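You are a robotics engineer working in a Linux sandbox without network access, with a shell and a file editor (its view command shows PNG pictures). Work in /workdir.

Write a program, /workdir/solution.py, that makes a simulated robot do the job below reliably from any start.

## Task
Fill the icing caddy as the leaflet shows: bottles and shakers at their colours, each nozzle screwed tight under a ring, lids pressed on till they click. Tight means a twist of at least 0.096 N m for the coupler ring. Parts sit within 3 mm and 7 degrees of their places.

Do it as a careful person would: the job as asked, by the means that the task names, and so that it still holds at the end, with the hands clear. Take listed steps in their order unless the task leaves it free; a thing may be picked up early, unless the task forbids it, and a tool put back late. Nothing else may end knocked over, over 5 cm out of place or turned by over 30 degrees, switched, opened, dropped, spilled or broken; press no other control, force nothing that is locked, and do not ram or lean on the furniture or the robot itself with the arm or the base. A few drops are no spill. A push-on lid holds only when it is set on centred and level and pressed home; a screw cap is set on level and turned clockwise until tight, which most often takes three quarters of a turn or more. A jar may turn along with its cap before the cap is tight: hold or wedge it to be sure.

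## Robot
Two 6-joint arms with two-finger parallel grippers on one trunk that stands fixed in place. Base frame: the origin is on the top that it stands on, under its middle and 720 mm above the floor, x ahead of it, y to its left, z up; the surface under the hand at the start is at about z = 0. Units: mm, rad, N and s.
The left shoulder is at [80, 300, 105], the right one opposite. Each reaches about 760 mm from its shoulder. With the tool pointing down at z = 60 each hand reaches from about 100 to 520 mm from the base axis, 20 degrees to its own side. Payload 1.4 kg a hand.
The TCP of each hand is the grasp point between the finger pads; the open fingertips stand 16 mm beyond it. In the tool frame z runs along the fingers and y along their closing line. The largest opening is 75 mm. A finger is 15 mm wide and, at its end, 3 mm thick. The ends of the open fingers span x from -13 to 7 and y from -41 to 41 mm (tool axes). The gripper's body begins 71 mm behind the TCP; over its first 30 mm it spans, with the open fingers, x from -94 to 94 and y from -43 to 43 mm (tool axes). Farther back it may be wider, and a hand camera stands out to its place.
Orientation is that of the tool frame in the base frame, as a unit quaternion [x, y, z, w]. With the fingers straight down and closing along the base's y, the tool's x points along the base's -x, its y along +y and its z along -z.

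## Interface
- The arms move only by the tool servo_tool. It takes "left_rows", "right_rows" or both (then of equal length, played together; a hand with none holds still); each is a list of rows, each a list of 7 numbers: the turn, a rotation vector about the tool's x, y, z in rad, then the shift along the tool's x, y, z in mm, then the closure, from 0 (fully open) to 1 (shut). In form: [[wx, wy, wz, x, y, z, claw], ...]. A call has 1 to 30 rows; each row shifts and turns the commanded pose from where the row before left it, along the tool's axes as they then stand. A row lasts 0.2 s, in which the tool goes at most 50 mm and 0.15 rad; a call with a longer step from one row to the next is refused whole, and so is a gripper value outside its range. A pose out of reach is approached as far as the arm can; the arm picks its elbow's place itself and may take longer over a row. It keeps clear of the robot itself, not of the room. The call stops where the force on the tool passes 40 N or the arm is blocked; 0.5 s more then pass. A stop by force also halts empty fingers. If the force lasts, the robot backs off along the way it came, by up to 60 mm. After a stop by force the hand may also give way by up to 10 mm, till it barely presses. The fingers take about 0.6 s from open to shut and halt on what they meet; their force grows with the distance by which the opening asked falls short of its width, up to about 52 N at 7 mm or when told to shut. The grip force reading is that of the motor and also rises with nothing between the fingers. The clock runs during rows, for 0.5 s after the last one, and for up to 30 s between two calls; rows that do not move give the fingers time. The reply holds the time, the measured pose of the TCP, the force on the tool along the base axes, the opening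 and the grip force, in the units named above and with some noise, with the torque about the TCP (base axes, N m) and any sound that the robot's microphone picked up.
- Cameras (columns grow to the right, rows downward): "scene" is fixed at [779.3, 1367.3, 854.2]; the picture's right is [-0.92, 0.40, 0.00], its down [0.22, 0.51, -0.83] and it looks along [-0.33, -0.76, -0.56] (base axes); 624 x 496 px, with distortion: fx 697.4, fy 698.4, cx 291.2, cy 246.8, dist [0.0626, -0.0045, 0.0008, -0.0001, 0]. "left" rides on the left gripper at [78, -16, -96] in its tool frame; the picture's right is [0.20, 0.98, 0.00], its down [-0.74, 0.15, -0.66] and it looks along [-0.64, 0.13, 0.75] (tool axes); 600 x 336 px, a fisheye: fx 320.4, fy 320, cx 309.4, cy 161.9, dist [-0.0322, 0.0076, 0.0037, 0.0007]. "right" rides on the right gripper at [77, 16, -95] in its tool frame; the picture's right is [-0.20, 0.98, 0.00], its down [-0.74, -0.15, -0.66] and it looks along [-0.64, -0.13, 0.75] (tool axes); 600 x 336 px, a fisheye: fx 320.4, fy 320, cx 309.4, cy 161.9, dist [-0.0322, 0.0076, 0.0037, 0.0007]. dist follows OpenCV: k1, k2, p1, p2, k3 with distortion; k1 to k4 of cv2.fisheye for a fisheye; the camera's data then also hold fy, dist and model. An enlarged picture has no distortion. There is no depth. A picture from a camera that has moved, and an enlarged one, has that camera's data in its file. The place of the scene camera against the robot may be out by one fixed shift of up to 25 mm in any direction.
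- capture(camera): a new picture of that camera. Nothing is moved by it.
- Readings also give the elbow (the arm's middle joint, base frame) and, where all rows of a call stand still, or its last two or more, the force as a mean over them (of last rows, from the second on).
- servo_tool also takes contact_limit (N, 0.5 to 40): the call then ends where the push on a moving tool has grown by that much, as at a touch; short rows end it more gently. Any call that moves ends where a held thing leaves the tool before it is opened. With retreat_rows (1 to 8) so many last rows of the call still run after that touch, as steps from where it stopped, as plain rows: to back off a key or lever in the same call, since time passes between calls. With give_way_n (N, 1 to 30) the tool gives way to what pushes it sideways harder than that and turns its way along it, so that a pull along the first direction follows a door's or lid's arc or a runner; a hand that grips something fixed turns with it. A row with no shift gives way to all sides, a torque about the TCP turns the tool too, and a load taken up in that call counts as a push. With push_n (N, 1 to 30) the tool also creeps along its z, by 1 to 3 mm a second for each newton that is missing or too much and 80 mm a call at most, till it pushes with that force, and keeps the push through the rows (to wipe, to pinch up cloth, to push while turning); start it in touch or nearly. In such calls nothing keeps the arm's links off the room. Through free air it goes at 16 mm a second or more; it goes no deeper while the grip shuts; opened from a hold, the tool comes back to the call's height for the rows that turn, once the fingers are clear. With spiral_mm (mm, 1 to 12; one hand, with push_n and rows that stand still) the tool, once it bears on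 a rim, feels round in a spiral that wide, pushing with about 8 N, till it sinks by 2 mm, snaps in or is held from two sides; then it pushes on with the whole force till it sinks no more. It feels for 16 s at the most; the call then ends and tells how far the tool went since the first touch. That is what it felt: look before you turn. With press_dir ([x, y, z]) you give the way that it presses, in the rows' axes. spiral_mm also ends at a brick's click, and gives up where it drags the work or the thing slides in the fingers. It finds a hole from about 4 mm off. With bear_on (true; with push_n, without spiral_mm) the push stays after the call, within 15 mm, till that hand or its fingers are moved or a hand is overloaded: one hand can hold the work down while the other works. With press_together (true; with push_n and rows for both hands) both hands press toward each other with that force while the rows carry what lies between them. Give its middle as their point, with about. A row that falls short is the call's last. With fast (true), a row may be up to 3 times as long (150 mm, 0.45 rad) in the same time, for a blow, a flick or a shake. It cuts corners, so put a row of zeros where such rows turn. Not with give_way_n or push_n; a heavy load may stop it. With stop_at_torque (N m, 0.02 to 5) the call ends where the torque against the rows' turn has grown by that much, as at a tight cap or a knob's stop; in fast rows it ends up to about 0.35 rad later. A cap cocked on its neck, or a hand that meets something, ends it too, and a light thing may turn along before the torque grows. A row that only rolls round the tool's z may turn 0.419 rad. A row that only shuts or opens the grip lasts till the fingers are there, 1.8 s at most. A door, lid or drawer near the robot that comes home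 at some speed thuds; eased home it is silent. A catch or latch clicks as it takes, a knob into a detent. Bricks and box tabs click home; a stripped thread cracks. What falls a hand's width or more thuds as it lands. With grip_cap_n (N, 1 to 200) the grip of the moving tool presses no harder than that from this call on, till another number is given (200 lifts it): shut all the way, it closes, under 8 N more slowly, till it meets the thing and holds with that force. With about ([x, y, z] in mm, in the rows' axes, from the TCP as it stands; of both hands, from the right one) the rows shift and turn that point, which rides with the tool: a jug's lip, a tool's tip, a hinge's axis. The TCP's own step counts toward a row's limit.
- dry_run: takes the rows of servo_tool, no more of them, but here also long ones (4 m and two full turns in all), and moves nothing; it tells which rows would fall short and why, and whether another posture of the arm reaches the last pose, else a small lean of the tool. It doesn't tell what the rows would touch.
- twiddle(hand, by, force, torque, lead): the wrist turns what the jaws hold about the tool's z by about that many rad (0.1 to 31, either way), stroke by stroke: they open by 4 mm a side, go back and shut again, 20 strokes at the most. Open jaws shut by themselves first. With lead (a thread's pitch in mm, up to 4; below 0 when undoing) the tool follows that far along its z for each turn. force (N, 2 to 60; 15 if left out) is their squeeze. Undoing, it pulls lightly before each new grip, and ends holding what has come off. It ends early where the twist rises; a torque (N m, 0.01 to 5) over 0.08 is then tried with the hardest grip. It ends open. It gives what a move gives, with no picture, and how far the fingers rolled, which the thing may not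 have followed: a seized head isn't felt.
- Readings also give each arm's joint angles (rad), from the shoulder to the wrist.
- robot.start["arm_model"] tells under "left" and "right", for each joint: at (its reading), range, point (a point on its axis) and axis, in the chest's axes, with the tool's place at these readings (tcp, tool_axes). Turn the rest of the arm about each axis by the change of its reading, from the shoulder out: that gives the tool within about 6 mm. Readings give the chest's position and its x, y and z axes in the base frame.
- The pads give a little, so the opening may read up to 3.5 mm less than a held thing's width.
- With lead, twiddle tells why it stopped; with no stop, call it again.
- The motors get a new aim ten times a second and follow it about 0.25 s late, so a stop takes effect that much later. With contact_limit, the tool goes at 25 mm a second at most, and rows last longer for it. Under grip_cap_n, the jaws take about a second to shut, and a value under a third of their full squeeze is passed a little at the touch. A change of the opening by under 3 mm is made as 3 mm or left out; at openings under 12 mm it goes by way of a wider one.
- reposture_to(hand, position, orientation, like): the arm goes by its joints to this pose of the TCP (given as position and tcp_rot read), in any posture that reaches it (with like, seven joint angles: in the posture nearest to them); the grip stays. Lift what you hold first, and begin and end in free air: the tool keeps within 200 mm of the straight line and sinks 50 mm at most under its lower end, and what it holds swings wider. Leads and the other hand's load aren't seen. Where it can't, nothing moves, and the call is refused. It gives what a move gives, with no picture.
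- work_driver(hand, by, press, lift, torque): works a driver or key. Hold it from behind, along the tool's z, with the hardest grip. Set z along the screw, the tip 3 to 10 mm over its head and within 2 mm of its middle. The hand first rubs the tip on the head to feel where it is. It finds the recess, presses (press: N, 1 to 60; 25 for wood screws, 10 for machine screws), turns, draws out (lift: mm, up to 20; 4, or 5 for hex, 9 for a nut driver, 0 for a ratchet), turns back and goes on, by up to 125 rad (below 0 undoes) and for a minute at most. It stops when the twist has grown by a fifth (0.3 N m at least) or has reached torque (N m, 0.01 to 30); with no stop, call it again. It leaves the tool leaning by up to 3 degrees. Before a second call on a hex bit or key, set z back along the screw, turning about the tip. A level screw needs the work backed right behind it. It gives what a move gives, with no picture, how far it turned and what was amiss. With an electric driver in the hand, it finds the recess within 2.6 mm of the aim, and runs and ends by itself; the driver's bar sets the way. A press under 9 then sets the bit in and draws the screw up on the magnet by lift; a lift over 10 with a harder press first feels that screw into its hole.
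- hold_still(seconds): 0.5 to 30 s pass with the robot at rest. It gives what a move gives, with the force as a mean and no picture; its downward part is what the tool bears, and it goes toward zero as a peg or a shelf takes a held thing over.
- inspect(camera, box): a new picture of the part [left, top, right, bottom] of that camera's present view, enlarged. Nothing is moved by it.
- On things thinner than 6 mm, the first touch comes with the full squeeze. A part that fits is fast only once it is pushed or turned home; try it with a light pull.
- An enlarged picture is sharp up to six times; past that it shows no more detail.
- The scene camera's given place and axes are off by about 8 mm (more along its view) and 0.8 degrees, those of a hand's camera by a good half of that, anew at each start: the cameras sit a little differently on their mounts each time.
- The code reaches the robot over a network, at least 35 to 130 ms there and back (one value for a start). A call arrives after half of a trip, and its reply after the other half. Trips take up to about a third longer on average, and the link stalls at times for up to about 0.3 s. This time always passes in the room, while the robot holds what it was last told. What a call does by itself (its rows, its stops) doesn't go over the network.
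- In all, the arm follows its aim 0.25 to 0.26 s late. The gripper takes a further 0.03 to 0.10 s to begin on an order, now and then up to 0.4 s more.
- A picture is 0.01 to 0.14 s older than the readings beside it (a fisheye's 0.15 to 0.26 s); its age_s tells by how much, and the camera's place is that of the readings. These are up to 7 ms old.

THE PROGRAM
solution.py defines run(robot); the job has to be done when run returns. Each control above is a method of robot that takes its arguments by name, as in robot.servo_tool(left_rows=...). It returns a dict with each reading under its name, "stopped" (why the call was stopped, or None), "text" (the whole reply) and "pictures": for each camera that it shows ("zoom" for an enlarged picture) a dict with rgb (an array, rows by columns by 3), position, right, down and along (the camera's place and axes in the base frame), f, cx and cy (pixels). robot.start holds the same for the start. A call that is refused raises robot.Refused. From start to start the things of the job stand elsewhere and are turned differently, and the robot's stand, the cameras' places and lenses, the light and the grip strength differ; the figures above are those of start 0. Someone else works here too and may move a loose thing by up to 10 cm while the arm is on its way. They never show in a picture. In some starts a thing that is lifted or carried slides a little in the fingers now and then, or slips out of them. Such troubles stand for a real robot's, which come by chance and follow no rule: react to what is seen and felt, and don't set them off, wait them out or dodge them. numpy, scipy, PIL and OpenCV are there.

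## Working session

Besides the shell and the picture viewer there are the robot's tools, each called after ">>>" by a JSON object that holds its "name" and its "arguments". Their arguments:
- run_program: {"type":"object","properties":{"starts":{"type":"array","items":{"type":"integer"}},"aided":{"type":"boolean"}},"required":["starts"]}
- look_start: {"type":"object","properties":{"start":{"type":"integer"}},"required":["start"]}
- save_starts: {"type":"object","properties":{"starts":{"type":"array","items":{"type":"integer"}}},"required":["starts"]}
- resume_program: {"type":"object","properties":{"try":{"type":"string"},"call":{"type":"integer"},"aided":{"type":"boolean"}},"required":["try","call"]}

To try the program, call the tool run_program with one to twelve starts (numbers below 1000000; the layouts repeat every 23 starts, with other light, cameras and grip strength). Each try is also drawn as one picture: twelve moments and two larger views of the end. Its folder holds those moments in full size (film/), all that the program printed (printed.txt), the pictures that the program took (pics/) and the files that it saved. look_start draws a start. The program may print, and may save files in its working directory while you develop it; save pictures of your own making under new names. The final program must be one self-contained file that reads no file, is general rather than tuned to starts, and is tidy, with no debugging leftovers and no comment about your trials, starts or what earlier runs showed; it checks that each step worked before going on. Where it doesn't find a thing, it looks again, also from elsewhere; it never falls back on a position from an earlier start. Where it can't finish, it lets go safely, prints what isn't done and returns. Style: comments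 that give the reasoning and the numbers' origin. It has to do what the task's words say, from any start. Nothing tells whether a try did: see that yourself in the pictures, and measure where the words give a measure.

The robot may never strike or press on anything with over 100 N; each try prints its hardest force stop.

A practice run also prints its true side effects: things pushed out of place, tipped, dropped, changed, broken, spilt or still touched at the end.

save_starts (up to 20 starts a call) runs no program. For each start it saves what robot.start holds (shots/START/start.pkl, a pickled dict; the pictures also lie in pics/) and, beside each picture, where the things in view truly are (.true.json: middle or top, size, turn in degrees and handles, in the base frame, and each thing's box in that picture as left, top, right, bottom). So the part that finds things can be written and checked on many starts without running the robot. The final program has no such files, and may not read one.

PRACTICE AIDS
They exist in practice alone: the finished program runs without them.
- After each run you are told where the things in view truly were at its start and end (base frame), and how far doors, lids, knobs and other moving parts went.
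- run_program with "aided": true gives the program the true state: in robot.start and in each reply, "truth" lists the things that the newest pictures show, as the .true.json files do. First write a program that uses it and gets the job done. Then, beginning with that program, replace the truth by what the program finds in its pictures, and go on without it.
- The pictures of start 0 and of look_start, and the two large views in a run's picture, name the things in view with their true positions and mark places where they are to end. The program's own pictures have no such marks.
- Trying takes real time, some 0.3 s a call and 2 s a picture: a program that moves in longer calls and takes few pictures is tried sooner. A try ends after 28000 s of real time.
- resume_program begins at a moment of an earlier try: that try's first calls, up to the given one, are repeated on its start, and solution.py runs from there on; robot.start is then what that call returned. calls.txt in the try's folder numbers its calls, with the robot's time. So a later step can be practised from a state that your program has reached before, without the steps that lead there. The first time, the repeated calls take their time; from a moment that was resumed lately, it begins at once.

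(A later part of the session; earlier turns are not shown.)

```bash
cd /workdir && cat src/e_world.py src/ee_room.py src/ef_pilot.py
```

```text
# ---------------------------------------------------------------------------------------------
# What is where: one Kalman filter for the arm's errors, the camera's mount and all the things
# ---------------------------------------------------------------------------------------------
class Thing:
    """Something with a pose in its parent's frame (the base frame if it has none)."""

    def __init__(self, shape, index):
        self.shape, self.index = shape, index
        self.parent, self.local = None, np.eye(4)
        self.kind = self.colour = None


class World:
    """The tool truly lies some degrees off its reading. That is put down to the joints: each has
    an offset, bends under its load, has play, and a slack that changes as the arm moves on.
    The first 24 states are these and the next two the whole arm's tilt; then come six for each
    thing, as a step of its pose."""

    # Expected values and spreads in degrees (per N m for the bending), from views of the caddy.
    EXPECTED = np.r_[[0] * 6, [0, 0.05, 0.15, 0.8, 1.5, 0], [0.17, 0.04, 0, 0.24, 0.22, 0.37],
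                     [0] * 6, 0, -0.5] * DEG
    SPREADS = np.r_[[0.5, 1.5, 1.5, 2.5, 2.5, 2.5], [0, 0.1, 0.15, 0.6, 0.8, 0],
                    [0.06, 0.05, 0.05, 0.1, 0.1, 0.15], [0.12, 0.14, 0.16, 0.22, 0.2, 0.25], 0.3, 0.9] * DEG

    def __init__(self, arm, start):
        self.arm, self.chain, self.things = arm, Chain(arm.side), []
        self.errors, self.P = self.EXPECTED.copy(), np.diag(self.SPREADS ** 2)
        arm.on_move = self.moved
        self.hand = Thing(Gripper(arm.opening), None)
        model = start["arm_model"][arm.side]
        U, _, Vt = np.linalg.svd(np.transpose(model["tool_axes"]))
        tool = pose(U @ Vt, model["tcp"] + UP * self.chain.base)
        self.given_mount = inverse(tool) @ camera_pose(start["pictures"][arm.side])
        # The task's figures for how a hand's camera sits on its mount.
        self.camera = self.add(None, self.given_mount, spread(0.35, 0.35, 4.5, 4.5), self.hand)
        self.things.clear()
        self.caddy = self.mat = self.held = None
        self.lost = None  # where a part was last known that has gone missing
        self.correct(np.zeros(len(self.P)))

    def add(self, shape, local, covariance, parent=None):
        taken = [t.index.start for t in self.things]
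        start = next(i for i in itertools.count(32 if shape else 26, 6) if i not in taken)
        self.P = np.pad(self.P, (0, max(start + 6 - len(self.P), 0)))
        thing = Thing(shape, slice(start, start + 6))
        self.things.append(thing)
        self.put(thing, local, covariance, parent)
        return thing

    def put(self, thing, local, covariance, parent=None):
        """Forget what was known of a thing's pose, and give it this one."""
        thing.parent, thing.local = parent, local
        self.P[thing.index] = self.P[:, thing.index] = 0
        self.P[thing.index, thing.index] = covariance

    def lose(self, thing):
        self.lost = self.middle(thing) * [1, 1, 0]
        self.things.remove(thing)
        if thing is self.held:
            self.held = None

    def loosen(self, thing, covariance):
        self.P[thing.index, thing.index] += covariance

    def all(self, kind):
        return [t for t in self.things if t.kind is kind]

    def loose(self, kind=None):
        return [t for t in self.things if t.kind and not t.parent and kind in (None, t.kind)]

    def resting(self, kind, T, across):
        """A pose set down on what lies under it, with its spread. On the mat's edge it may lean."""
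        under = apply(inverse(self.mat.local) @ T, kind.shape.skin)
        outside = box_distance(under[:, :2], MAT.half[:2])[under[:, 2] < under[:, 2].min() + 7]
        edge = outside.min() < across and outside.max() > -across
        floor = MAT.height * (0.5 if edge else outside.min() < 0)
        tilt = 9 if edge else 0.3 if lean(T) < 0.7 else 1
        return shifted(T, UP * (floor - under[:, 2].min())), spread(tilt, 10, across, 2 if edge else 0.3)

    def moved(self, travel, play_taken_up):
        """The slack is a new one after about half a radian of travel, or where play changes sides."""
        keep = np.exp(-travel / 0.5 - 0.1 * play_taken_up)
        self.errors[18:24] *= keep
        self.P[18:24] *= keep[:, None]
        self.P[:, 18:24] *= keep
        self.P[18:24, 18:24] += np.diag((1 - keep ** 2) * self.SPREADS[18:24] ** 2)

    def error_terms(self, q, play):
        return np.hstack([np.eye(6), np.diag(self.chain.load(q)), -np.diag(play), np.eye(6)])

    def true_joints(self, q, play=None):
        return q + self.error_terms(q, self.arm.play if play is None else play) @ self.errors[:24]

    def read_joints(self, true, play=None):
        """The readings at which the joints truly have these angles."""
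        return 2 * true - self.true_joints(true, play)

    def usual_error(self):
        """The joints' errors in a usual working posture."""
        q = np.array([0, 0.5, 1.3, 1.3, 0, 0])
        return self.true_joints(q, 0 * q) - q

    def pose(self, thing):
        if thing is self.hand:
            return self.chain.tool(self.true_joints(self.arm.q))
        return self.pose(thing.parent) @ thing.local if thing.parent else thing.local

    def middle(self, thing):
        return apply(self.pose(thing), UP * thing.shape.height / 2)

    def sensitivity(self, thing):
        """The step of a thing's pose in the base frame for a change of each state."""
        J = np.zeros((6, len(self.P)))
        if thing is self.hand:
            q = self.arm.q
            J[:, :24] = self.chain.motion(self.true_joints(q)) @ self.error_terms(q, self.arm.play)
            axes = np.eye(3)[:2]
            J[:, 24:26] = np.c_[axes, np.cross(axes, self.pose(thing)[:3, 3] - self.chain.base)].T
            return J
        R = np.eye(3)
        if thing.parent:
            R, J = self.pose(thing.parent)[:3, :3], self.sensitivity(thing.parent)
            J[3:] += np.cross(J[:3].T, R @ thing.local[:3, 3]).T
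        J[:, thing.index] += np.kron(np.eye(2), R)
        return J

    def relative(self, thing, to):
        """A thing's pose in another's frame, and how it depends on the states."""
        A, B, JA, JB = self.pose(to), self.pose(thing), self.sensitivity(to), self.sensitivity(thing)
        JA[3:] += np.cross(JA[:3].T, B[:3, 3] - A[:3, 3]).T
        return inverse(A) @ B, np.kron(np.eye(2), A[:3, :3].T) @ (JB - JA)

    def correct(self, change):
        self.errors += change[:26]
        self.chain.tilt = rotation([*self.errors[24:], 0])
        for thing in self.things + [self.camera]:
            thing.local = stepped(thing.local, change[thing.index])

    def update(self, thing, to, guess, information, pull):
        """Take in a measurement of a relative pose, given in information form about a guess."""
        done = np.zeros(len(self.P))
        for _ in range(2):
            T, J = self.relative(thing, to)
            gain = self.P @ J.T @ np.linalg.inv(np.eye(6) + information @ J @ self.P @ J.T)
            change = gain @ (pull - information @ (step_between(guess, T) - J @ done))
            self.correct(change - done)
            done = change
        self.P -= gain @ information @ J @ self.P
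        self.P = (self.P + self.P.T) / 2

    def cover(self, but):
        """A test of which points in the camera's frame lie behind things other than these."""
        camera = self.pose(self.camera)
        self.hand.shape.opening = self.arm.opening
        others = [(t.shape, inverse(camera) @ self.pose(t))
                  for t in self.things + [self.hand] if t not in but]

        def hidden(points):
            length, rays, covered = norm(points), unit(points), np.zeros(len(points), bool)
            for shape, T in others:
                middle, size = apply(T, UP * shape.height / 2), shape.size
                along = rays @ middle
                near = (middle @ middle - along ** 2 < (size + 2) ** 2) & (along - size < length - 2)
                if near.any():
                    end = np.minimum(along + size, length - 2)[near, None]
                    at = end - (end - along[near, None] + size) * np.linspace(0, 1, 26) ** 1.5
                    gap = shape.distance(apply(inverse(T), rays[near, None] * at[..., None]))
                    # A margin for the other's own edge, but none where the two things touch.
                    covered[near] |= (gap < np.minimum(0.2 * (length[near, None] - at) - 0.8, 1.5)).any(1)
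            return covered
        return hidden

    def fit(self, view, thing, tries=3):
        guess, J = self.relative(thing, self.camera)
        return Fit(view, thing.shape, guess, J @ self.P @ J.T + self.noise(thing, guess),
                   self.cover([thing]), tries)

    @staticmethod
    def noise(thing, T):
        """What no fit gets below: a shape's size is known to some 0.1 mm, and so its distance."""
        size = thing.shape.radius
        middle = apply(T, UP * thing.shape.height / 2)
        floor = spread(0.06 + 6 / size, 0.06 + 6 / size, 0.15, norm(middle) * (0.001 + 0.08 / size))
        if thing.shape is MAT:  # its edges are soft, and only a part of them is in any one view
            floor = spread(1, 0.5, 3, 8)
        return in_axes(floor, turn_onto(UP, unit(middle)))

    def accept(self, thing, fit):
        soften = np.linalg.inv(np.eye(6) + fit.information @ self.noise(thing, fit.guess))
        self.update(thing, self.camera, fit.guess, soften @ fit.information, soften @ fit.pull)
# ---------------------------------------------------------------------------------------------
# Keeping clear: distances from the arm to all else, and routes. Joint angles are true ones here.
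# ---------------------------------------------------------------------------------------------
class Room:
    LIFTS = np.array([0, 12, 25, 40, 57, 76, 98, 122, 150, 180, 215])
    SIDES = np.array([-120, -90, -60, -30, 0, 30, 60])

    def __init__(self, world, start):
        self.world, self.chain = world, world.chain
        self.unknown = 180.0  # below this height something may stand unseen
        side = "right" if world.arm.side == "left" else "left"
        idle, base = Chain(side), self.chain.base
        *joints, tool = idle.links(idle.joints(tool_pose(start, side)))
        joints += [tool[:3, 3]]
        # Rods as their ends and radius: the mast with its foot, this arm's column, the idle arm.
        self.rods = [(UP * -40, UP * 25, 47), (UP * 25, UP * 70, 38), (UP * 70, np.array([-165, 0, 600]), 22),
                     (base - UP * 105, base, 36), (base - UP * 10, base, 52)]
        self.rods += [(a, b, 100) for a, b in zip(joints, joints[1:])]

    def free(self, points, but=()):
        """The distance from points to the nearest part or the caddy."""
        world = self.world
        return np.min([t.shape.distance(apply(inverse(world.pose(t)), points)) for t in world.things
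                       if t not in but and t is not world.mat], 0)

    def gaps(self, q, balls, but=()):
        """For each posture, the least gap to the table or mat, and to everything else.

        The balls ride with the tool. The farther one is from the TCP, the less sure its place.
        """
        world = self.world
        shoulder, elbow, pitch, yaw, T = self.chain.links(q)
        motor = np.cross(unit(yaw - pitch), about(2, q[:, 0])[..., 1])  # the yaw motor stands out
        links = [(elbow + pitch) / 2, (elbow + 3 * pitch) / 4, pitch, yaw, yaw + 62 * motor]
        hand = apply(T, balls[:, :3])
        points = np.concatenate([hand, np.stack(links, 1)], 1)
        radii = np.r_[balls[:, 3] + 0.04 * np.maximum(norm(balls[:, :3]) - 40, 0), 40, 40, 55, 45, 42]
        below, beside = points[..., 2] - self.unknown, np.full(points.shape[:2], 200.0)
        if world.mat:
            on_mat = apply(inverse(world.mat.local), points)
            below = np.minimum(below, MAT.distance(on_mat))
            # The leaflet stands from 20 mm behind the mat, 270 high and leaning back by 28 degrees.
            leaflet = (on_mat - [0, MAT.half[1] + 12, 0]) @ [0, -np.cos(25 * DEG), np.sin(25 * DEG)]
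            beside = np.maximum(leaflet, on_mat[..., 2] - 290)
        solids = [(t.shape, world.pose(t)) for t in world.things
                  if t not in but and t is not world.mat and t is not world.held]
        for shape, at in solids + [(PLATE, pose(p=self.chain.base * [1, 1, 0]))]:
            near = norm(points - apply(at, UP * shape.height / 2)) < shape.size + radii + 40
            beside[near] = np.minimum(beside[near], shape.distance(apply(inverse(at), points[near])))
        for a, b, radius in self.rods:
            near = segment_distance(T[:, :3, 3], a, b) < radius + 300
            beside[near] = np.minimum(beside[near], segment_distance(points[near], a, b) - radius)
        own = segment_distance(hand, shoulder[:, None], elbow[:, None]) - 30 - balls[:, 3]
        return (below - radii).min(1), np.minimum((beside - radii).min(1), own.min(1))

    def route(self, start, goal, balls, headroom):
        """A path between two postures and its least gap. It is the straight one, with the wrist
        lifted and moved in or out where that keeps it clear and some headroom over the table."""
        probes = apply(self.chain.tool(np.linspace(start, goal, 9)), [[0, 0, 30], [90, 0, -100]])
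        count = int(norm(np.diff(probes, axis=0)).sum(0).max() / 24) + 3
        straight = np.linspace(start, goal, count)[:, None, None]
        grid = self.chain.raised(straight, self.LIFTS[:, None], self.SIDES)
        able = self.chain.leeway(grid) > min(self.chain.leeway(straight).min() - 0.01, 0.02)
        below, beside = np.full((2,) + able.shape, -50.0)
        below[able], beside[able] = self.gaps(grid[able], balls)
        gap = np.minimum(below, beside)
        cost = (1 + self.LIFTS[:, None] / 100 + np.abs(self.SIDES) / 100
                + np.maximum(headroom - below, 0) / 10 + np.exp(np.minimum(22 - gap, 50) / 3))
        first, last = ((i, 0, list(self.SIDES).index(0)) for i in (0, count - 1))
        total = np.full(cost.shape, np.inf)
        for _ in range(count + 2 * len(self.LIFTS) + len(self.SIDES)):
            total = cost + minimum_filter(total, 3)
            total[last] = 0
        cells = [first]
        while cells[-1] != last:
            corner = np.maximum(np.array(cells[-1]) - 1, 0)
            around = total[tuple(slice(a, b + 2) for a, b in zip(corner, cells[-1]))]
            cells.append(tuple(corner + np.unravel_index(around.argmin(), around.shape)))
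        cells = tuple(np.transpose(cells))
        path = gaussian_filter1d(grid[cells], 0.8, axis=0, mode="nearest")
        return np.vstack([path[1:-1], goal]), gap[cells][1:].min()
class Trouble(Exception):
    """A step did not work out; the text tells how."""


class Pilot:
    """Brings the hand to true poses, by clear ways."""

    def __init__(self, world, room):
        self.world, self.room, self.arm, self.chain = world, room, world.arm, world.chain

    def balls(self, opening, load=None, sparse=1):
        """The hand's balls, and those of a load given as a shape and its pose in the hand."""
        balls = Gripper(opening).balls(self.world.camera.local[:3, 3])
        if load:
            skin = apply(load[1], load[0].skin[::3])
            balls = np.vstack([balls, np.c_[skin, np.zeros(len(skin))]])
        return balls[(balls[:, 3] > 0) | (np.arange(len(balls)) % sparse == 0)]

    def here(self):
        return self.world.true_joints(self.arm.q)

    def reach(self, T):
        """The posture for a tool pose. The wrist cannot bend down far enough when it is high or
        far out; then the tool leans outward about the fingertips, as little as will do."""
        world, tips = self.world, apply(T, UP * Gripper.TIP)
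        swing = about(2, bearing(tips - self.chain.base))
        R = swing @ about(1, -np.arange(0, 30, 0.25) * DEG) @ swing.T @ T[:3, :3]
        postures = self.chain.joints(pose(R, tips - R[..., 2] * Gripper.TIP))
        able = self.chain.leeway(postures - world.usual_error()) > 0.025
        if not able.any():
            raise Trouble("a pose is out of reach")
        return postures[able.argmax()]

    def move(self, *legs, **options):
        """Follow legs as the arm does, and notice if the load has been lost."""
        arrived = self.arm.follow(*legs, **options)
        log("move", self.arm.reply, legs[-1][0][-1])
        held = self.world.held
        if held and self.arm.opening < 10:
            self.world.lose(held)
            raise Trouble(f"a {held.kind.name} slipped out of the fingers")
        return arrived

    def straight(self, goal, pace, **options):
        """Take the tool along a straight line."""
        world, start = self.world, self.world.pose(self.world.hand)
        step = step_between(start, goal)
        shares = np.linspace(0, 1, int(norm(step[3:]) / 12) + 2)[1:]
        path = [self.reach(stepped(start, share * step)) for share in shares]
        play = np.clip(self.arm.play + 2 * (path[-1] - self.here()) / Arm.BACKLASH, -1, 1)
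        return self.move(([world.read_joints(q, play) for q in path], pace), **options)

    def rise(self, height, pace=0.3):
        return self.straight(shifted(self.world.pose(self.world.hand), UP * height), pace)

    def settle(self, goal, rise):
        """Come down on a pose with care. Each joint first draws back by more than its play, so
        that it comes in as it did the last time, and as it will go on."""
        q, above = self.reach(goal), self.reach(shifted(goal, UP * rise))
        way = np.where(np.abs(q - above) > 2e-4 * rise, np.sign(q - above), 1)
        above -= way * np.maximum(Arm.BACKLASH + 0.003 - np.abs(q - above), 0)
        return self.move(([self.world.read_joints(above, way)], 0.3), ([self.world.read_joints(q, way)], 0.1))

    def travel(self, goal, opening=None):
        """Go to a posture. A load is carried low, so that a slip is only a short fall."""
        held = self.world.held
        balls = self.balls(max(self.arm.opening, opening or 0), held and (held.shape, held.local), 3)
        path, gap = self.room.route(self.here(), goal, balls, 20 if held else 110)
        log("route", len(path), gap)
        if gap < -3:
            raise Trouble("there is no clear way")
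        if opening is not None:
            self.arm.closure = 1 - opening / Arm.OPEN
        if not self.move(([self.world.read_joints(q) for q in path], 0.6 if held else 0.9)):
            raise Trouble("the arm met something on its way")

    def lookout(self, point, distance, turn=0.0):
        """Go to where the camera sees a point from about this distance, as steeply as may be,
        in the part of its view that the shut gripper leaves free. With turn, a view along that
        bearing is liked better."""
        world = self.world
        zenith, azimuth, spin, far, aside = (a.ravel() for a in np.meshgrid(
            np.arange(8, 60, 12) * DEG, np.arange(16) * np.pi / 8, np.arange(16) * np.pi / 8,
            distance * np.array([0.55, 0.75, 1, 1.3]), [-0.45, 0, 0.45]))
        R = about(2, azimuth) @ about(1, np.pi - zenith) @ about(2, spin)
        camera = pose(R @ about(1, aside) @ about(0, -0.31), point - R[..., 2] * far[:, None])
        q = self.chain.joints(camera @ inverse(world.camera.local))
        cost = ((zenith / 0.5) ** 2 + 3 * np.abs(np.log(far / distance)) + np.abs(aside)
                + 0.3 * norm(q - self.here()))
        if turn:
            cost -= 2 * np.sin(zenith) * np.cos(azimuth - turn)
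        able = self.chain.leeway(q) > 0.07
        q = q[able][np.argsort(cost[able])[:200]]
        clear = np.minimum(*self.room.gaps(q, self.balls(0, sparse=3))) > 25
        if clear.any():
            self.travel(q[clear.argmax()], 0)
        return clear.any()
```

```bash
cd /workdir && cat src/f_eyes.py src/g_plan.py src/i_run.py exp/devlog.py exp/main.py
```

```text
# ---------------------------------------------------------------------------------------------
# Looking with the hand's camera
# ---------------------------------------------------------------------------------------------
def scan(view, camera, shape, rests, slack, tiles, size):
    """Poses on the table at which a shape's outline lies best on edges, as (merit, pose).

    Within a tile of the picture the outline hardly changes, so it is only slid about there.
    """
    slides = np.array(list(itertools.product(range(-size // 2, size // 2, slack), repeat=2)))
    to_camera, middle, found = inverse(camera), UP * shape.height / 2, []

    def placed(rest, pixel):
        centre = apply(rest, middle)
        return shifted(rest, view.meets(camera, pixel, centre[2] + MAT.height) - centre)

    for centre, rest in itertools.product(tiles, rests):
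        _, pixels, normals = view.outline(shape, to_camera @ placed(rest, centre))
        every = 1 + len(pixels) // 80
        pixels, normals = pixels[::every], normals[::every]
        merit = all_round(view.support(pixels + slides[:, None], normals, slack), view.way(normals))
        found.append((merit.max(), rest, centre + slides[merit.argmax()]))
    found.sort(key=lambda f: -f[0])
    return [(merit, placed(rest, pixel)) for merit, rest, pixel in found[:8]]


class Eyes:
    """Takes pictures, finds things in them, and tells the world what they show."""

    SEEN = 0.4  # true fits score 0.5 to 0.9; clutter and shadows stay under 0.35

    def __init__(self, robot, pilot):
        self.robot, self.pilot, self.world, self.room = robot, pilot, pilot.world, pilot.room
        self.side = pilot.arm.side
        self.lens = View(robot.start["pictures"][self.side])
        self.labels = self.white = None
        self.random = np.random.default_rng(0)

    def picture(self, points, margin):
        """An enlarged picture of these points of the base frame, with a margin in pixels."""
        world, lens = self.world, self.lens
        pixels = lens.pixel(apply(inverse(world.pose(world.camera)), points))
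        middle = np.clip((pixels.max(0) + pixels.min(0)) / 2, 20, lens.size - 20)
        # The picture is a square round the box, so the box may be cut short at the view's edge.
        half = np.minimum(min(np.ptp(pixels, axis=0).max() / 2 + margin, 170),
                          np.minimum(middle, lens.size - middle))
        box = [int(n) for n in (*(middle - half), *(middle + half))]
        picture = self.robot.inspect(camera=self.side, box=box)["pictures"]["zoom"]
        # The camera's place in a picture's data is a finer reading of the arm than the tool's.
        world.arm.q = world.arm.chain.joints(camera_pose(picture) @ inverse(world.given_mount))
        return picture

    def refit(self, view, thing, least=0.15):
        """Fit a thing where it is thought to be. True if it is seen, False if it is not there,
        None if too little of it is in view to tell."""
        world, before = self.world, self.world.P.copy()
        for _ in range(2):
            fit = world.fit(view, thing)
            log("fit", thing, fit, view)
            if fit.shown >= least and fit.score >= self.SEEN:
                world.accept(thing, fit)
                return True
            if fit.shown < least or thing is world.mat:
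                break
            # Try once more, as if the arm and the thing were farther off than they are thought to be.
            world.P[18:24, 18:24] += np.diag((2 * World.SPREADS[18:24]) ** 2)
            if not thing.parent:
                world.loosen(thing, spread(0, 1, 4, 1))
        world.P = before
        return None if fit.shown < least else False

    def look(self, *things, also=()):
        """Fit these things in one picture, which shows the points also besides the parts."""
        points = [apply(self.world.pose(t), t.shape.skin) for t in things if t.kind]
        picture = self.picture(np.vstack([*points, *also]), 18)
        # At over 5 pixels to the mm, edges are too blurred and the ring's knurls show.
        view = View(picture, 5 * norm(np.vstack(points) - picture["position"]).mean() / picture["f"])
        return [self.refit(view, thing, 0.15 if thing.kind else 0.05) for thing in things]

    def look_at_fingers(self):
        """Learn how the camera sits on the hand."""
        hand = self.world.hand
        hand.shape.opening = self.world.arm.opening
        picture = self.picture(apply(self.world.pose(hand), hand.shape.outline(UP)[0]), 10)
        return self.refit(View(picture), hand)

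    def colour(self, view, T, points, but):
        """The median colour at points of a thing with the pose T in the camera's frame."""
        points = apply(T, points)
        free = view.holds(view.pixel(points)) & ~self.world.cover(but)(points)
        if free.mean() < 0.4:
            return None
        return unit(np.median(view.sample(view.rgb, view.pixel(points[free])), 0))

    def find_caddy(self, points):
        """Seek the caddy round each of these points in turn, and read its labels."""
        world = self.world
        for point in points:
            if self.pilot.lookout(point, 430) and self.spot_caddy(self.picture([point], 170)):
                if self.labels is not None:
                    return
                point = world.caddy.local[:3, 3]
                for turn in (0, 2, 4):
                    if self.pilot.lookout(point, 380, turn) and self.read_labels():
                        return
        raise Trouble("the caddy is not to be seen")

    def spot_caddy(self, picture):
        """Seek the caddy at any turn. Till it is found, the camera may be 5 degrees off."""
        world, view = self.world, View(picture, 0.45)
        camera = world.pose(world.camera)
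        rests = [pose(about(2, a * DEG)) for a in range(0, 360, 6)]
        tiles = itertools.product(*(range(34, n, 68) for n in view.size))
        doubt = in_axes(spread(3, 2, 5, 12), camera[:3, :3].T)
        cover = world.cover([t for t in world.things if t.parent or not t.kind])
        fits = [Fit(view, CADDY, inverse(camera) @ T, doubt, cover, 2)
                for _, T in scan(view, camera, CADDY, rests, 4, tiles, 68)]
        fit = Fit(View(picture), CADDY, max(fits, key=lambda f: f.merit).pose, doubt / 10, cover)
        log("caddy", fit.score, fit.shown)
        if fit.score < 0.55 or fit.shown < 0.6:
            return False
        T = camera @ fit.pose
        level = pose(about(2, bearing(T[:3, 0])), [*T[:2, 3], MAT.height]), spread(0.05, 10, 40, 0.3)
        world.caddy = world.caddy or world.add(CADDY, *level)
        world.put(world.caddy, *level)
        world.accept(world.caddy, fit)
        if not world.mat:  # it lies square under the caddy, with more of it to the left
            world.mat = world.add(MAT, world.caddy.local @ pose(p=[-103, -14, -MAT.height]),
                                  spread(0.02, 1, 10, 0.1))
        return True

    def read_labels(self):
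        """The seven labels' colours, and the caddy's own white beside them."""
        caddy = self.world.caddy
        view = View(self.picture(apply(caddy.local, CADDY.border[0]), 8))
        if self.refit(view, caddy):
            T, patch = self.world.relative(caddy, self.world.camera)[0], rectangle(UP * 0, (10, 2.5), 3)[0]
            colours = [self.colour(view, T, at + patch, [caddy])
                       for at in (*CADDY.labels, [32.5, -15, CADDY.height])]
            if all(c is not None for c in colours):
                self.labels, self.white = np.array(colours[:7]), colours[7]
        return self.labels is not None

    def plausible(self, kind, colour):
        """Bottles and shakers have a label's colour, rings are as white as the caddy, lids teal."""
        if colour is None:
            return False
        if kind in (BOTTLES, SHAKERS):
            labels = self.labels[:4] if kind is BOTTLES else self.labels[4:]
            return norm(labels - colour).min() < 0.27
        red, green, _ = colour / self.white
        return {RINGS: norm(colour - self.white) < 0.13, LIDS: green > 1.15 * red,
                NOZZLES: green < 1.15 * red}[kind]

    def vacant(self, points):
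        """Whether loose parts could lie at these points of the table."""
        world = self.world
        on_mat, from_base = apply(inverse(world.mat.local), points), points - world.chain.base * [1, 1, 0]
        return ((on_mat[..., 1] < MAT.half[1] + 15) & (MAT.distance(on_mat) < 300) & (norm(from_base) < 800)
                & (box_distance(from_base[..., :2], PLATE.half[:2]) > 0) & (norm(points[..., :2]) > 45)
                & (box_distance(apply(inverse(world.caddy.local), points)[..., :2], CADDY.half[:2]) > 0))

    def in_sight(self, points):
        """Whether neither a thing nor the robot stands between the camera and these points."""
        world = self.world
        camera = world.pose(world.camera)
        sights = np.linspace(camera[:3, 3], points, 20)
        shoulder, elbow, *_ = world.chain.links(world.arm.q)
        gaps = [segment_distance(sights, a, b).min(0) - radius
                for a, b, radius in [*self.room.rods, (shoulder, elbow, 40)]]
        return (np.min(gaps, 0) > 0) & ~world.cover([world.mat])(apply(inverse(camera), points))

    def marks(self, view):
        """Points over the table round which edges run every way, the plainest first. Parts come
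        to 0.065 and more on this measure, the grain of wood and of the picture to 0.04."""
        maps, camera = view.edge_maps(0), self.world.pose(self.world.camera)
        busy = np.min([cv2.GaussianBlur(a + b, (0, 0), 9) for a, b in zip(maps[::2], maps[1::2])], 0)
        rows, columns = np.nonzero((busy == cv2.dilate(busy, disc(12))) & (busy > 0.05))
        pixels = np.c_[columns, rows][np.argsort(-busy[rows, columns])]
        return [view.meets(camera, pixel, 20) for pixel in pixels]

    def unexplained(self, mark):
        """Whether a mark is in the open, and not on or at the edge of something known."""
        return self.vacant(mark) and self.in_sight(mark + circle(4, UP * 0, 6)[0]).all() \
            and self.room.free(mark - UP * 12) > 3

    def identify(self, picture, mark, tilts):
        """Add the part that lies at a mark, if there is one. Of the shapes that fit, the one
        that accounts for the most edge is taken. It may have fallen in one of so many ways."""
        world, fine, coarse = self.world, View(picture), View(picture, 0.45)
        camera = world.pose(world.camera)
        at = apply(inverse(camera), mark)
        guesses, found = [], []
        for kind in KINDS:
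            size = int(1.7 * kind.shape.size * coarse.f[0] / at[2])
            for rests in [kind.standing] + kind.fallen[:tilts[kind]]:
                best = scan(coarse, camera, kind.shape, rests, 2 + size // 100, [coarse.pixel(at)], size)
                guesses += [(merit, kind, T) for merit, T in best[:2] if merit > 0.12]
        for _, kind, T in sorted(guesses, key=lambda guess: -guess[0])[:7]:
            middle = apply(T, UP * kind.shape.height / 2)
            if self.room.free(middle) < 3 or any(norm(middle - world.middle(t)) < 18 for t in world.loose()):
                continue
            T, doubt = world.resting(kind, T, 2)
            fit = Fit(fine, kind.shape, inverse(camera) @ T,
                      in_axes(doubt + spread(0.5, 0, 0, 3), camera[:3, :3].T), world.cover([]), 2)
            colour = self.colour(fine, fit.pose, kind.paint, [])
            log("guess", kind, fit, fine, colour)
            if fit.score > self.SEEN and fit.shown > 0.55 and self.plausible(kind, colour):
                found.append(((fit.score - 0.3) * len(fit.outline(fit.pose)[0]) ** 0.5, kind, T, doubt, fit, colour))
        if found:
            _, kind, T, doubt, fit, colour = max(found, key=lambda f: f[0])
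            thing = world.add(kind.shape, T, doubt + spread(0, 0, 20, 0))
            thing.kind, thing.colour = kind, colour
            world.accept(thing, fit)
            log("found", thing, fit, fine)
        return bool(found)

    def survey(self, point, tilts):
        """From where the arm is, check on what is known round a point and seek what is not."""
        world, view = self.world, View(self.picture([point], 145))
        self.refit(view, world.caddy)
        self.refit(view, world.mat, 0.1)
        for thing in world.loose():
            if self.refit(view, thing, 0.7) is False and self.look(thing) == [False]:
                world.things.remove(thing)
        tried, picture, centre = [], None, None
        for mark in self.marks(view):
            if self.unexplained(mark) and all(norm(mark - other) > 18 for other in tried):
                if picture is None or norm(mark - centre) > 30:
                    picture, centre = self.picture(circle(80, mark, 8)[0], 0), mark
                if not self.identify(picture, mark, tilts):
                    tried.append(mark)
        return view

    def search(self, kinds, near=None):
        """Look the table over till all parts of these kinds are known, beginning near a point
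        or else on the mat. What a first round misses is sought from nearer and from aside."""
        world = self.world
        spots = apply(world.mat.local, list(itertools.product(range(-600, 601, 40), range(-420, 181, 40), [10])))
        spots = spots[self.vacant(spots)]
        far = MAT.distance(apply(inverse(world.mat.local), spots)) if near is None else norm(spots - near)
        close = norm(spots[:, None] - spots) < 140  # what one picture is sure to cover
        for again in range(3):
            # Rings, lids and bottles stand unless they were dropped; the others may lie anyway.
            tilts = {kind: 2 if kind in kinds and (again or near is not None) else
                     int(kind in (NOZZLES, SHAKERS)) for kind in KINDS}
            unseen = np.exp(-np.maximum(far, 0) / 100)
            for _ in range(14):
                if all(len(world.all(kind)) >= kind.count for kind in kinds):
                    return True
                best = (close @ unseen).argmax()
                turn = self.random.uniform(0, 2 * np.pi) if again else 0
                if self.pilot.lookout(spots[best], 300 if again else 380, turn):
                    view = self.survey(spots[best], tilts)
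                    pixels = view.pixel(apply(inverse(world.pose(world.camera)), spots))
                    unseen[view.holds(pixels, 35) & self.in_sight(spots)] = 0
                unseen[close[best]] *= 0.3
        return all(len(world.all(kind)) >= kind.count for kind in kinds)
# ---------------------------------------------------------------------------------------------
# How to take a part and where to set it down
# ---------------------------------------------------------------------------------------------
def squared(kind, T):
    """The pose of a round part spun about its axis till its y is level."""
    if kind is BOTTLES or np.sin(lean(T)) < 0.05:
        return T
    return pose(about(2, bearing(T[:3, 2])) @ about(1, lean(T)), T[:3, 3])


class Planner:
    """A part goes straight to its place if one nearly upright grasp suits both ends. If it lies,
    or is too far off for that, it is first set down on the mat, more than once if need be."""

    ROOM = 6.0  # mm between an open finger and the part: three times the arm's usual miss
    HALT = 6.0  # what a halt on the mat costs, against the costs of poor grasps

    def __init__(self, pilot):
        self.pilot, self.world, self.room, self.chain = pilot, pilot.world, pilot.room, pilot.chain

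    def costs(self, tools, balls, but, rise=0.0):
        """How poor each tool pose is: infinite if it, or one so much higher, cannot be had."""
        error = self.world.usual_error()
        q = self.chain.joints(tools)
        leeway = np.minimum(self.chain.leeway(q - error),
                            self.chain.leeway(self.chain.joints(shifted(tools, UP * rise)) - error))
        able = (leeway > 0.035) & (tools[..., 2, 2] < -0.25)
        cost = np.full(able.shape, np.inf)
        if able.any():
            q, tools = q[able], tools[able]
            below, beside = self.room.gaps(q, balls, but)
            cost[able] = np.where(
                (below > 0.3) & (beside > 0.5),
                8 * np.exp(-beside / 4) + 3 * np.exp(-below / 1.5) + 0.1 / leeway[able]
                + 4 * (1 + tools[:, 2, 2]) + 6 * tools[:, 2, 1] ** 2 + 0.15 * q[:, 5] ** 2, np.inf)
        return cost

    def grasps(self, thing, T, rise=0.0):
        """For each band and pitch, the cost and the tool's pose at the best spin, were the part at T."""
        costs, tools = [], []
        for band in thing.kind.bands:
            options = squared(thing.kind, T) @ band.tools
            cost = self.costs(options, self.pilot.balls(band.width + 2 * self.ROOM), [thing], rise)
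            costs += list(cost.min(1))
            tools += [(band, row[i]) for row, i in zip(options, cost.argmin(1))]
        return np.array(costs), tools

    def halts(self, thing):
        """Poses at which the part could be let go on the mat, each with the one that it comes
        to rest in. They lie in the open, in easy reach, and near the part."""
        world, kind = self.world, thing.kind
        spots = apply(world.mat.local, list(itertools.product(
            range(-345, 346, 15), range(-105, 76, 15), [MAT.height])))
        free = np.minimum(self.room.free(spots + UP * 8, [thing]), 90)
        cost = (np.abs(norm(spots - self.chain.base) - 390) / 60 - free / 15 + 50 * (free < 35)
                + norm(spots - world.pose(thing)[:3, 3]) / 300)
        leans = [(0, 0)]
        if lean(world.pose(thing)) > 0.7:
            leans += [(kind.rights, 0), (kind.tilts[0],) * 2]
        for _ in range(3):
            spot = spots[cost.argmin()]
            cost += 60 * (norm(spots - spot) < 70)
            outward = bearing(spot - self.chain.base) / DEG
            for (tilt, rest), turn in itertools.product(leans, range(0, 360, 30)):
                if tilt or not turn:
                    poses = [laid(kind.shape, a, outward + turn) for a in (tilt, rest)]
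                    yield [shifted(T, spot - UP * 0 - apply(T, UP * kind.shape.height / 2) * [1, 1, 0]) for T in poses]

    def plan(self, thing, place, halting):
        """The cost, the band and tool pose to take the part with, and its first halt if any."""
        kind, T = thing.kind, self.world.pose(thing)
        pitches = np.abs(np.concatenate([band.pitches for band in kind.bands]))
        first = np.arange(len(pitches)) < len(kind.bands[0].pitches)
        last = self.grasps(thing, place.seat(self.world), place.entry + 3)[0]
        last = np.where(first & (pitches < 15 * DEG), last + 3 * pitches, np.inf)
        now, tools = self.grasps(thing, T)
        if not halting:
            best = (now + last).argmin()
            return (now + last)[best], *tools[best], None
        halts = list(self.halts(thing))
        put = np.array([self.grasps(thing, a)[0] for a, _ in halts])
        take = np.array([self.grasps(thing, b)[0] for _, b in halts])
        onward = (take + last).min(1)  # the cost from each halt to the end
        for _ in range(2):
            onward = np.minimum(onward, (take + (put + onward[:, None]).min(0)).min(1) + self.HALT)
        total = now + put + onward[:, None] + self.HALT
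        halt, best = np.unravel_index(total.argmin(), total.shape)
        return total.min(), *tools[best], halts[halt][0]

    def delivery(self, thing, T, band, rise):
        """The held part's pose like T but for a spin about its axis, whichever suits the arm."""
        count = 4 if thing.kind is BOTTLES and (rise or lean(T) > 0.7) else 72
        poses = T @ pose(about(2, np.arange(count) * 2 * np.pi / count))
        cost = self.costs(poses @ inverse(thing.local), self.pilot.balls(band.width + 2 * self.ROOM), [thing], rise)
        if np.isinf(cost.min()):
            return None
        return poses[cost.argmin()]
def run(robot):
    job = Job(robot)
    job.begin()
    for places in job.steps:
        job.complete(places)
    job.finish()
import pickle,time,os,sys,traceback,re
np.set_printoptions(precision=1,suppress=True,linewidth=200)
OUT=open('log.txt','w');J=[None];NCALL=[0];NF=[0]
def say(*a):print(NCALL[0],*a,file=OUT,flush=True)
def nm(t):return t.kind.name if t.kind else type(t.shape).__name__
def dg(m):return 'rot %s xyz %s'%(m[:3]/DEG,m[3:])
def snap(name,view,fit):
    o=np.ascontiguousarray(view.rgb[...,::-1]).clip(0,255).astype(np.uint8)
    for T,col in((fit.guess,(255,128,0)),(fit.pose,(255,0,255))):
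        for p in view.pixel(fit.outline(T)[0]):cv2.circle(o,(int(p[0]*8),int(p[1]*8)),7,col,-1,cv2.LINE_AA,3)
    os.makedirs('fits',exist_ok=True);NF[0]+=1;cv2.imwrite('fits/%03d_%s_%d.jpg'%(NCALL[0],name,NF[0]),o)
def short(r):
    s=J[0].arm.side;extra=[l for l in r['text'].split('\n') if not re.match(r'(left|right|chest|time)[_ :]',l)]
    return 't %s F %s M %s open %s gf %s %s %s'%(r.get('time'),r[s+'_wrist_force'],r[s+'_moment'],r[s+'_opening'],r[s+'_grip_force'],r['stopped'] or '',' | '.join(extra))
def log(tag,*a):
    W=J[0].world
    if tag=='checkpoint':checkpoint(J[0])
    elif tag=='fit':
        t,f,v=a;say('  fit',nm(t),'%.2f %.2f'%(f.score,f.shown),dg(step_between(f.guess,f.pose)))
        if f.shown>.05 and (W.held or f.score<.45):snap(nm(t),v,f)
    elif tag=='guess':
        k,f,v,c=a;say('    guess',k.name,int(lean(W.pose(W.camera)@f.pose)/DEG),'%.2f %.2f'%(f.score,f.shown),None if c is None else (c*100).round())
    elif tag=='found':
        t,f,v=a;say('found',nm(t),apply(t.local,UP*t.shape.height/2),int(lean(t.local)/DEG),'%.2f'%f.score,(t.colour*100).round());snap('found',v,f)
    elif tag=='move':say('  move',((J[0].arm.q-a[1])*1000).round(),short(a[0]))
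    elif tag=='plan':
        band,tool,halt,thing,place=a[1];say('PLAN',place.name,'%.1f'%a[0],'at',thing.local[:3,3],'lean',int(lean(thing.local)/DEG),'w',band.width,'q',W.chain.joints(tool).round(2).tolist(),'tilt',180-int(lean(tool)/DEG),'halt',None if halt is None else (halt[:3,3],int(lean(halt)/DEG)))
    elif tag in('pickmiss','hover','seated'):say(tag,dg(a[0]))
    elif tag=='pushed':say(tag,dg(a[0]))
    elif tag=='placed':say(tag,a[0],dg(a[1]))
    elif tag in('grip','reply'):say(tag,short(a[0]))
    elif tag=='down':say(tag,a[0][:3,3],int(lean(a[0])/DEG))
    else:say(tag,*[round(float(x),2) if isinstance(x,(float,np.floating)) else x for x in a])
class Rec:
    def __init__(s,r):s.r=r;s.start=r.start;s.Refused=r.Refused;s.f=open('replies.pkl','wb');pickle.dump(r.start,s.f)
    def __getattr__(s,name):
        def call(**kw):
            rep=getattr(s.r,name)(**kw);NCALL[0]+=1
            lite=dict(rep,pictures={k:{a:b for a,b in p.items() if a!='rgb'} for k,p in rep.get('pictures',{}).items()})
            pickle.dump((name,kw,lite),s.f);s.f.flush();return rep
        return call
def _names():return {id(v):k for k,v in _G.items() if isinstance(v,(type,Solid,Kind))}
_G=globals()
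def checkpoint(j):
    names=_names();os.makedirs('ck',exist_ok=True)
    class P(pickle.Pickler):
        def persistent_id(s,o):return 'ROBOT' if isinstance(o,Rec) else names.get(id(o)) if getattr(o,'__module__','').startswith('<') else None
    with open('ck/%d.pkl'%NCALL[0],'wb') as f:P(f).dump(j)
    say('CHECKPOINT',NCALL[0])
def resumed(robot):
    if robot.start.get('time',0)<1:return None
    run,n=open('/workdir/exp/resume.txt').read().split();NCALL[0]=int(n)
    class U(pickle.Unpickler):
        def persistent_load(s,k):return robot if k=='ROBOT' else _G[k]
    return U(open(f'/workdir/runs/{run}/ck/{n}.pkl','rb')).load()
def run(robot):
    robot=Rec(robot);j=J[0]=resumed(robot)
    try:
        if not j:j=J[0]=Job(robot);j.begin();say('cpu',time.process_time(),{k.name:len(j.world.all(k)) for k in KINDS})
        for places in j.steps:j.complete(places)
        j.finish()
    except Exception:
        say(traceback.format_exc());print('CRASH',traceback.format_exc()[-300:])
    print('undone',[p.name for p in sum(j.steps,[]) if not p.done],'cpu',int(time.process_time()))
```

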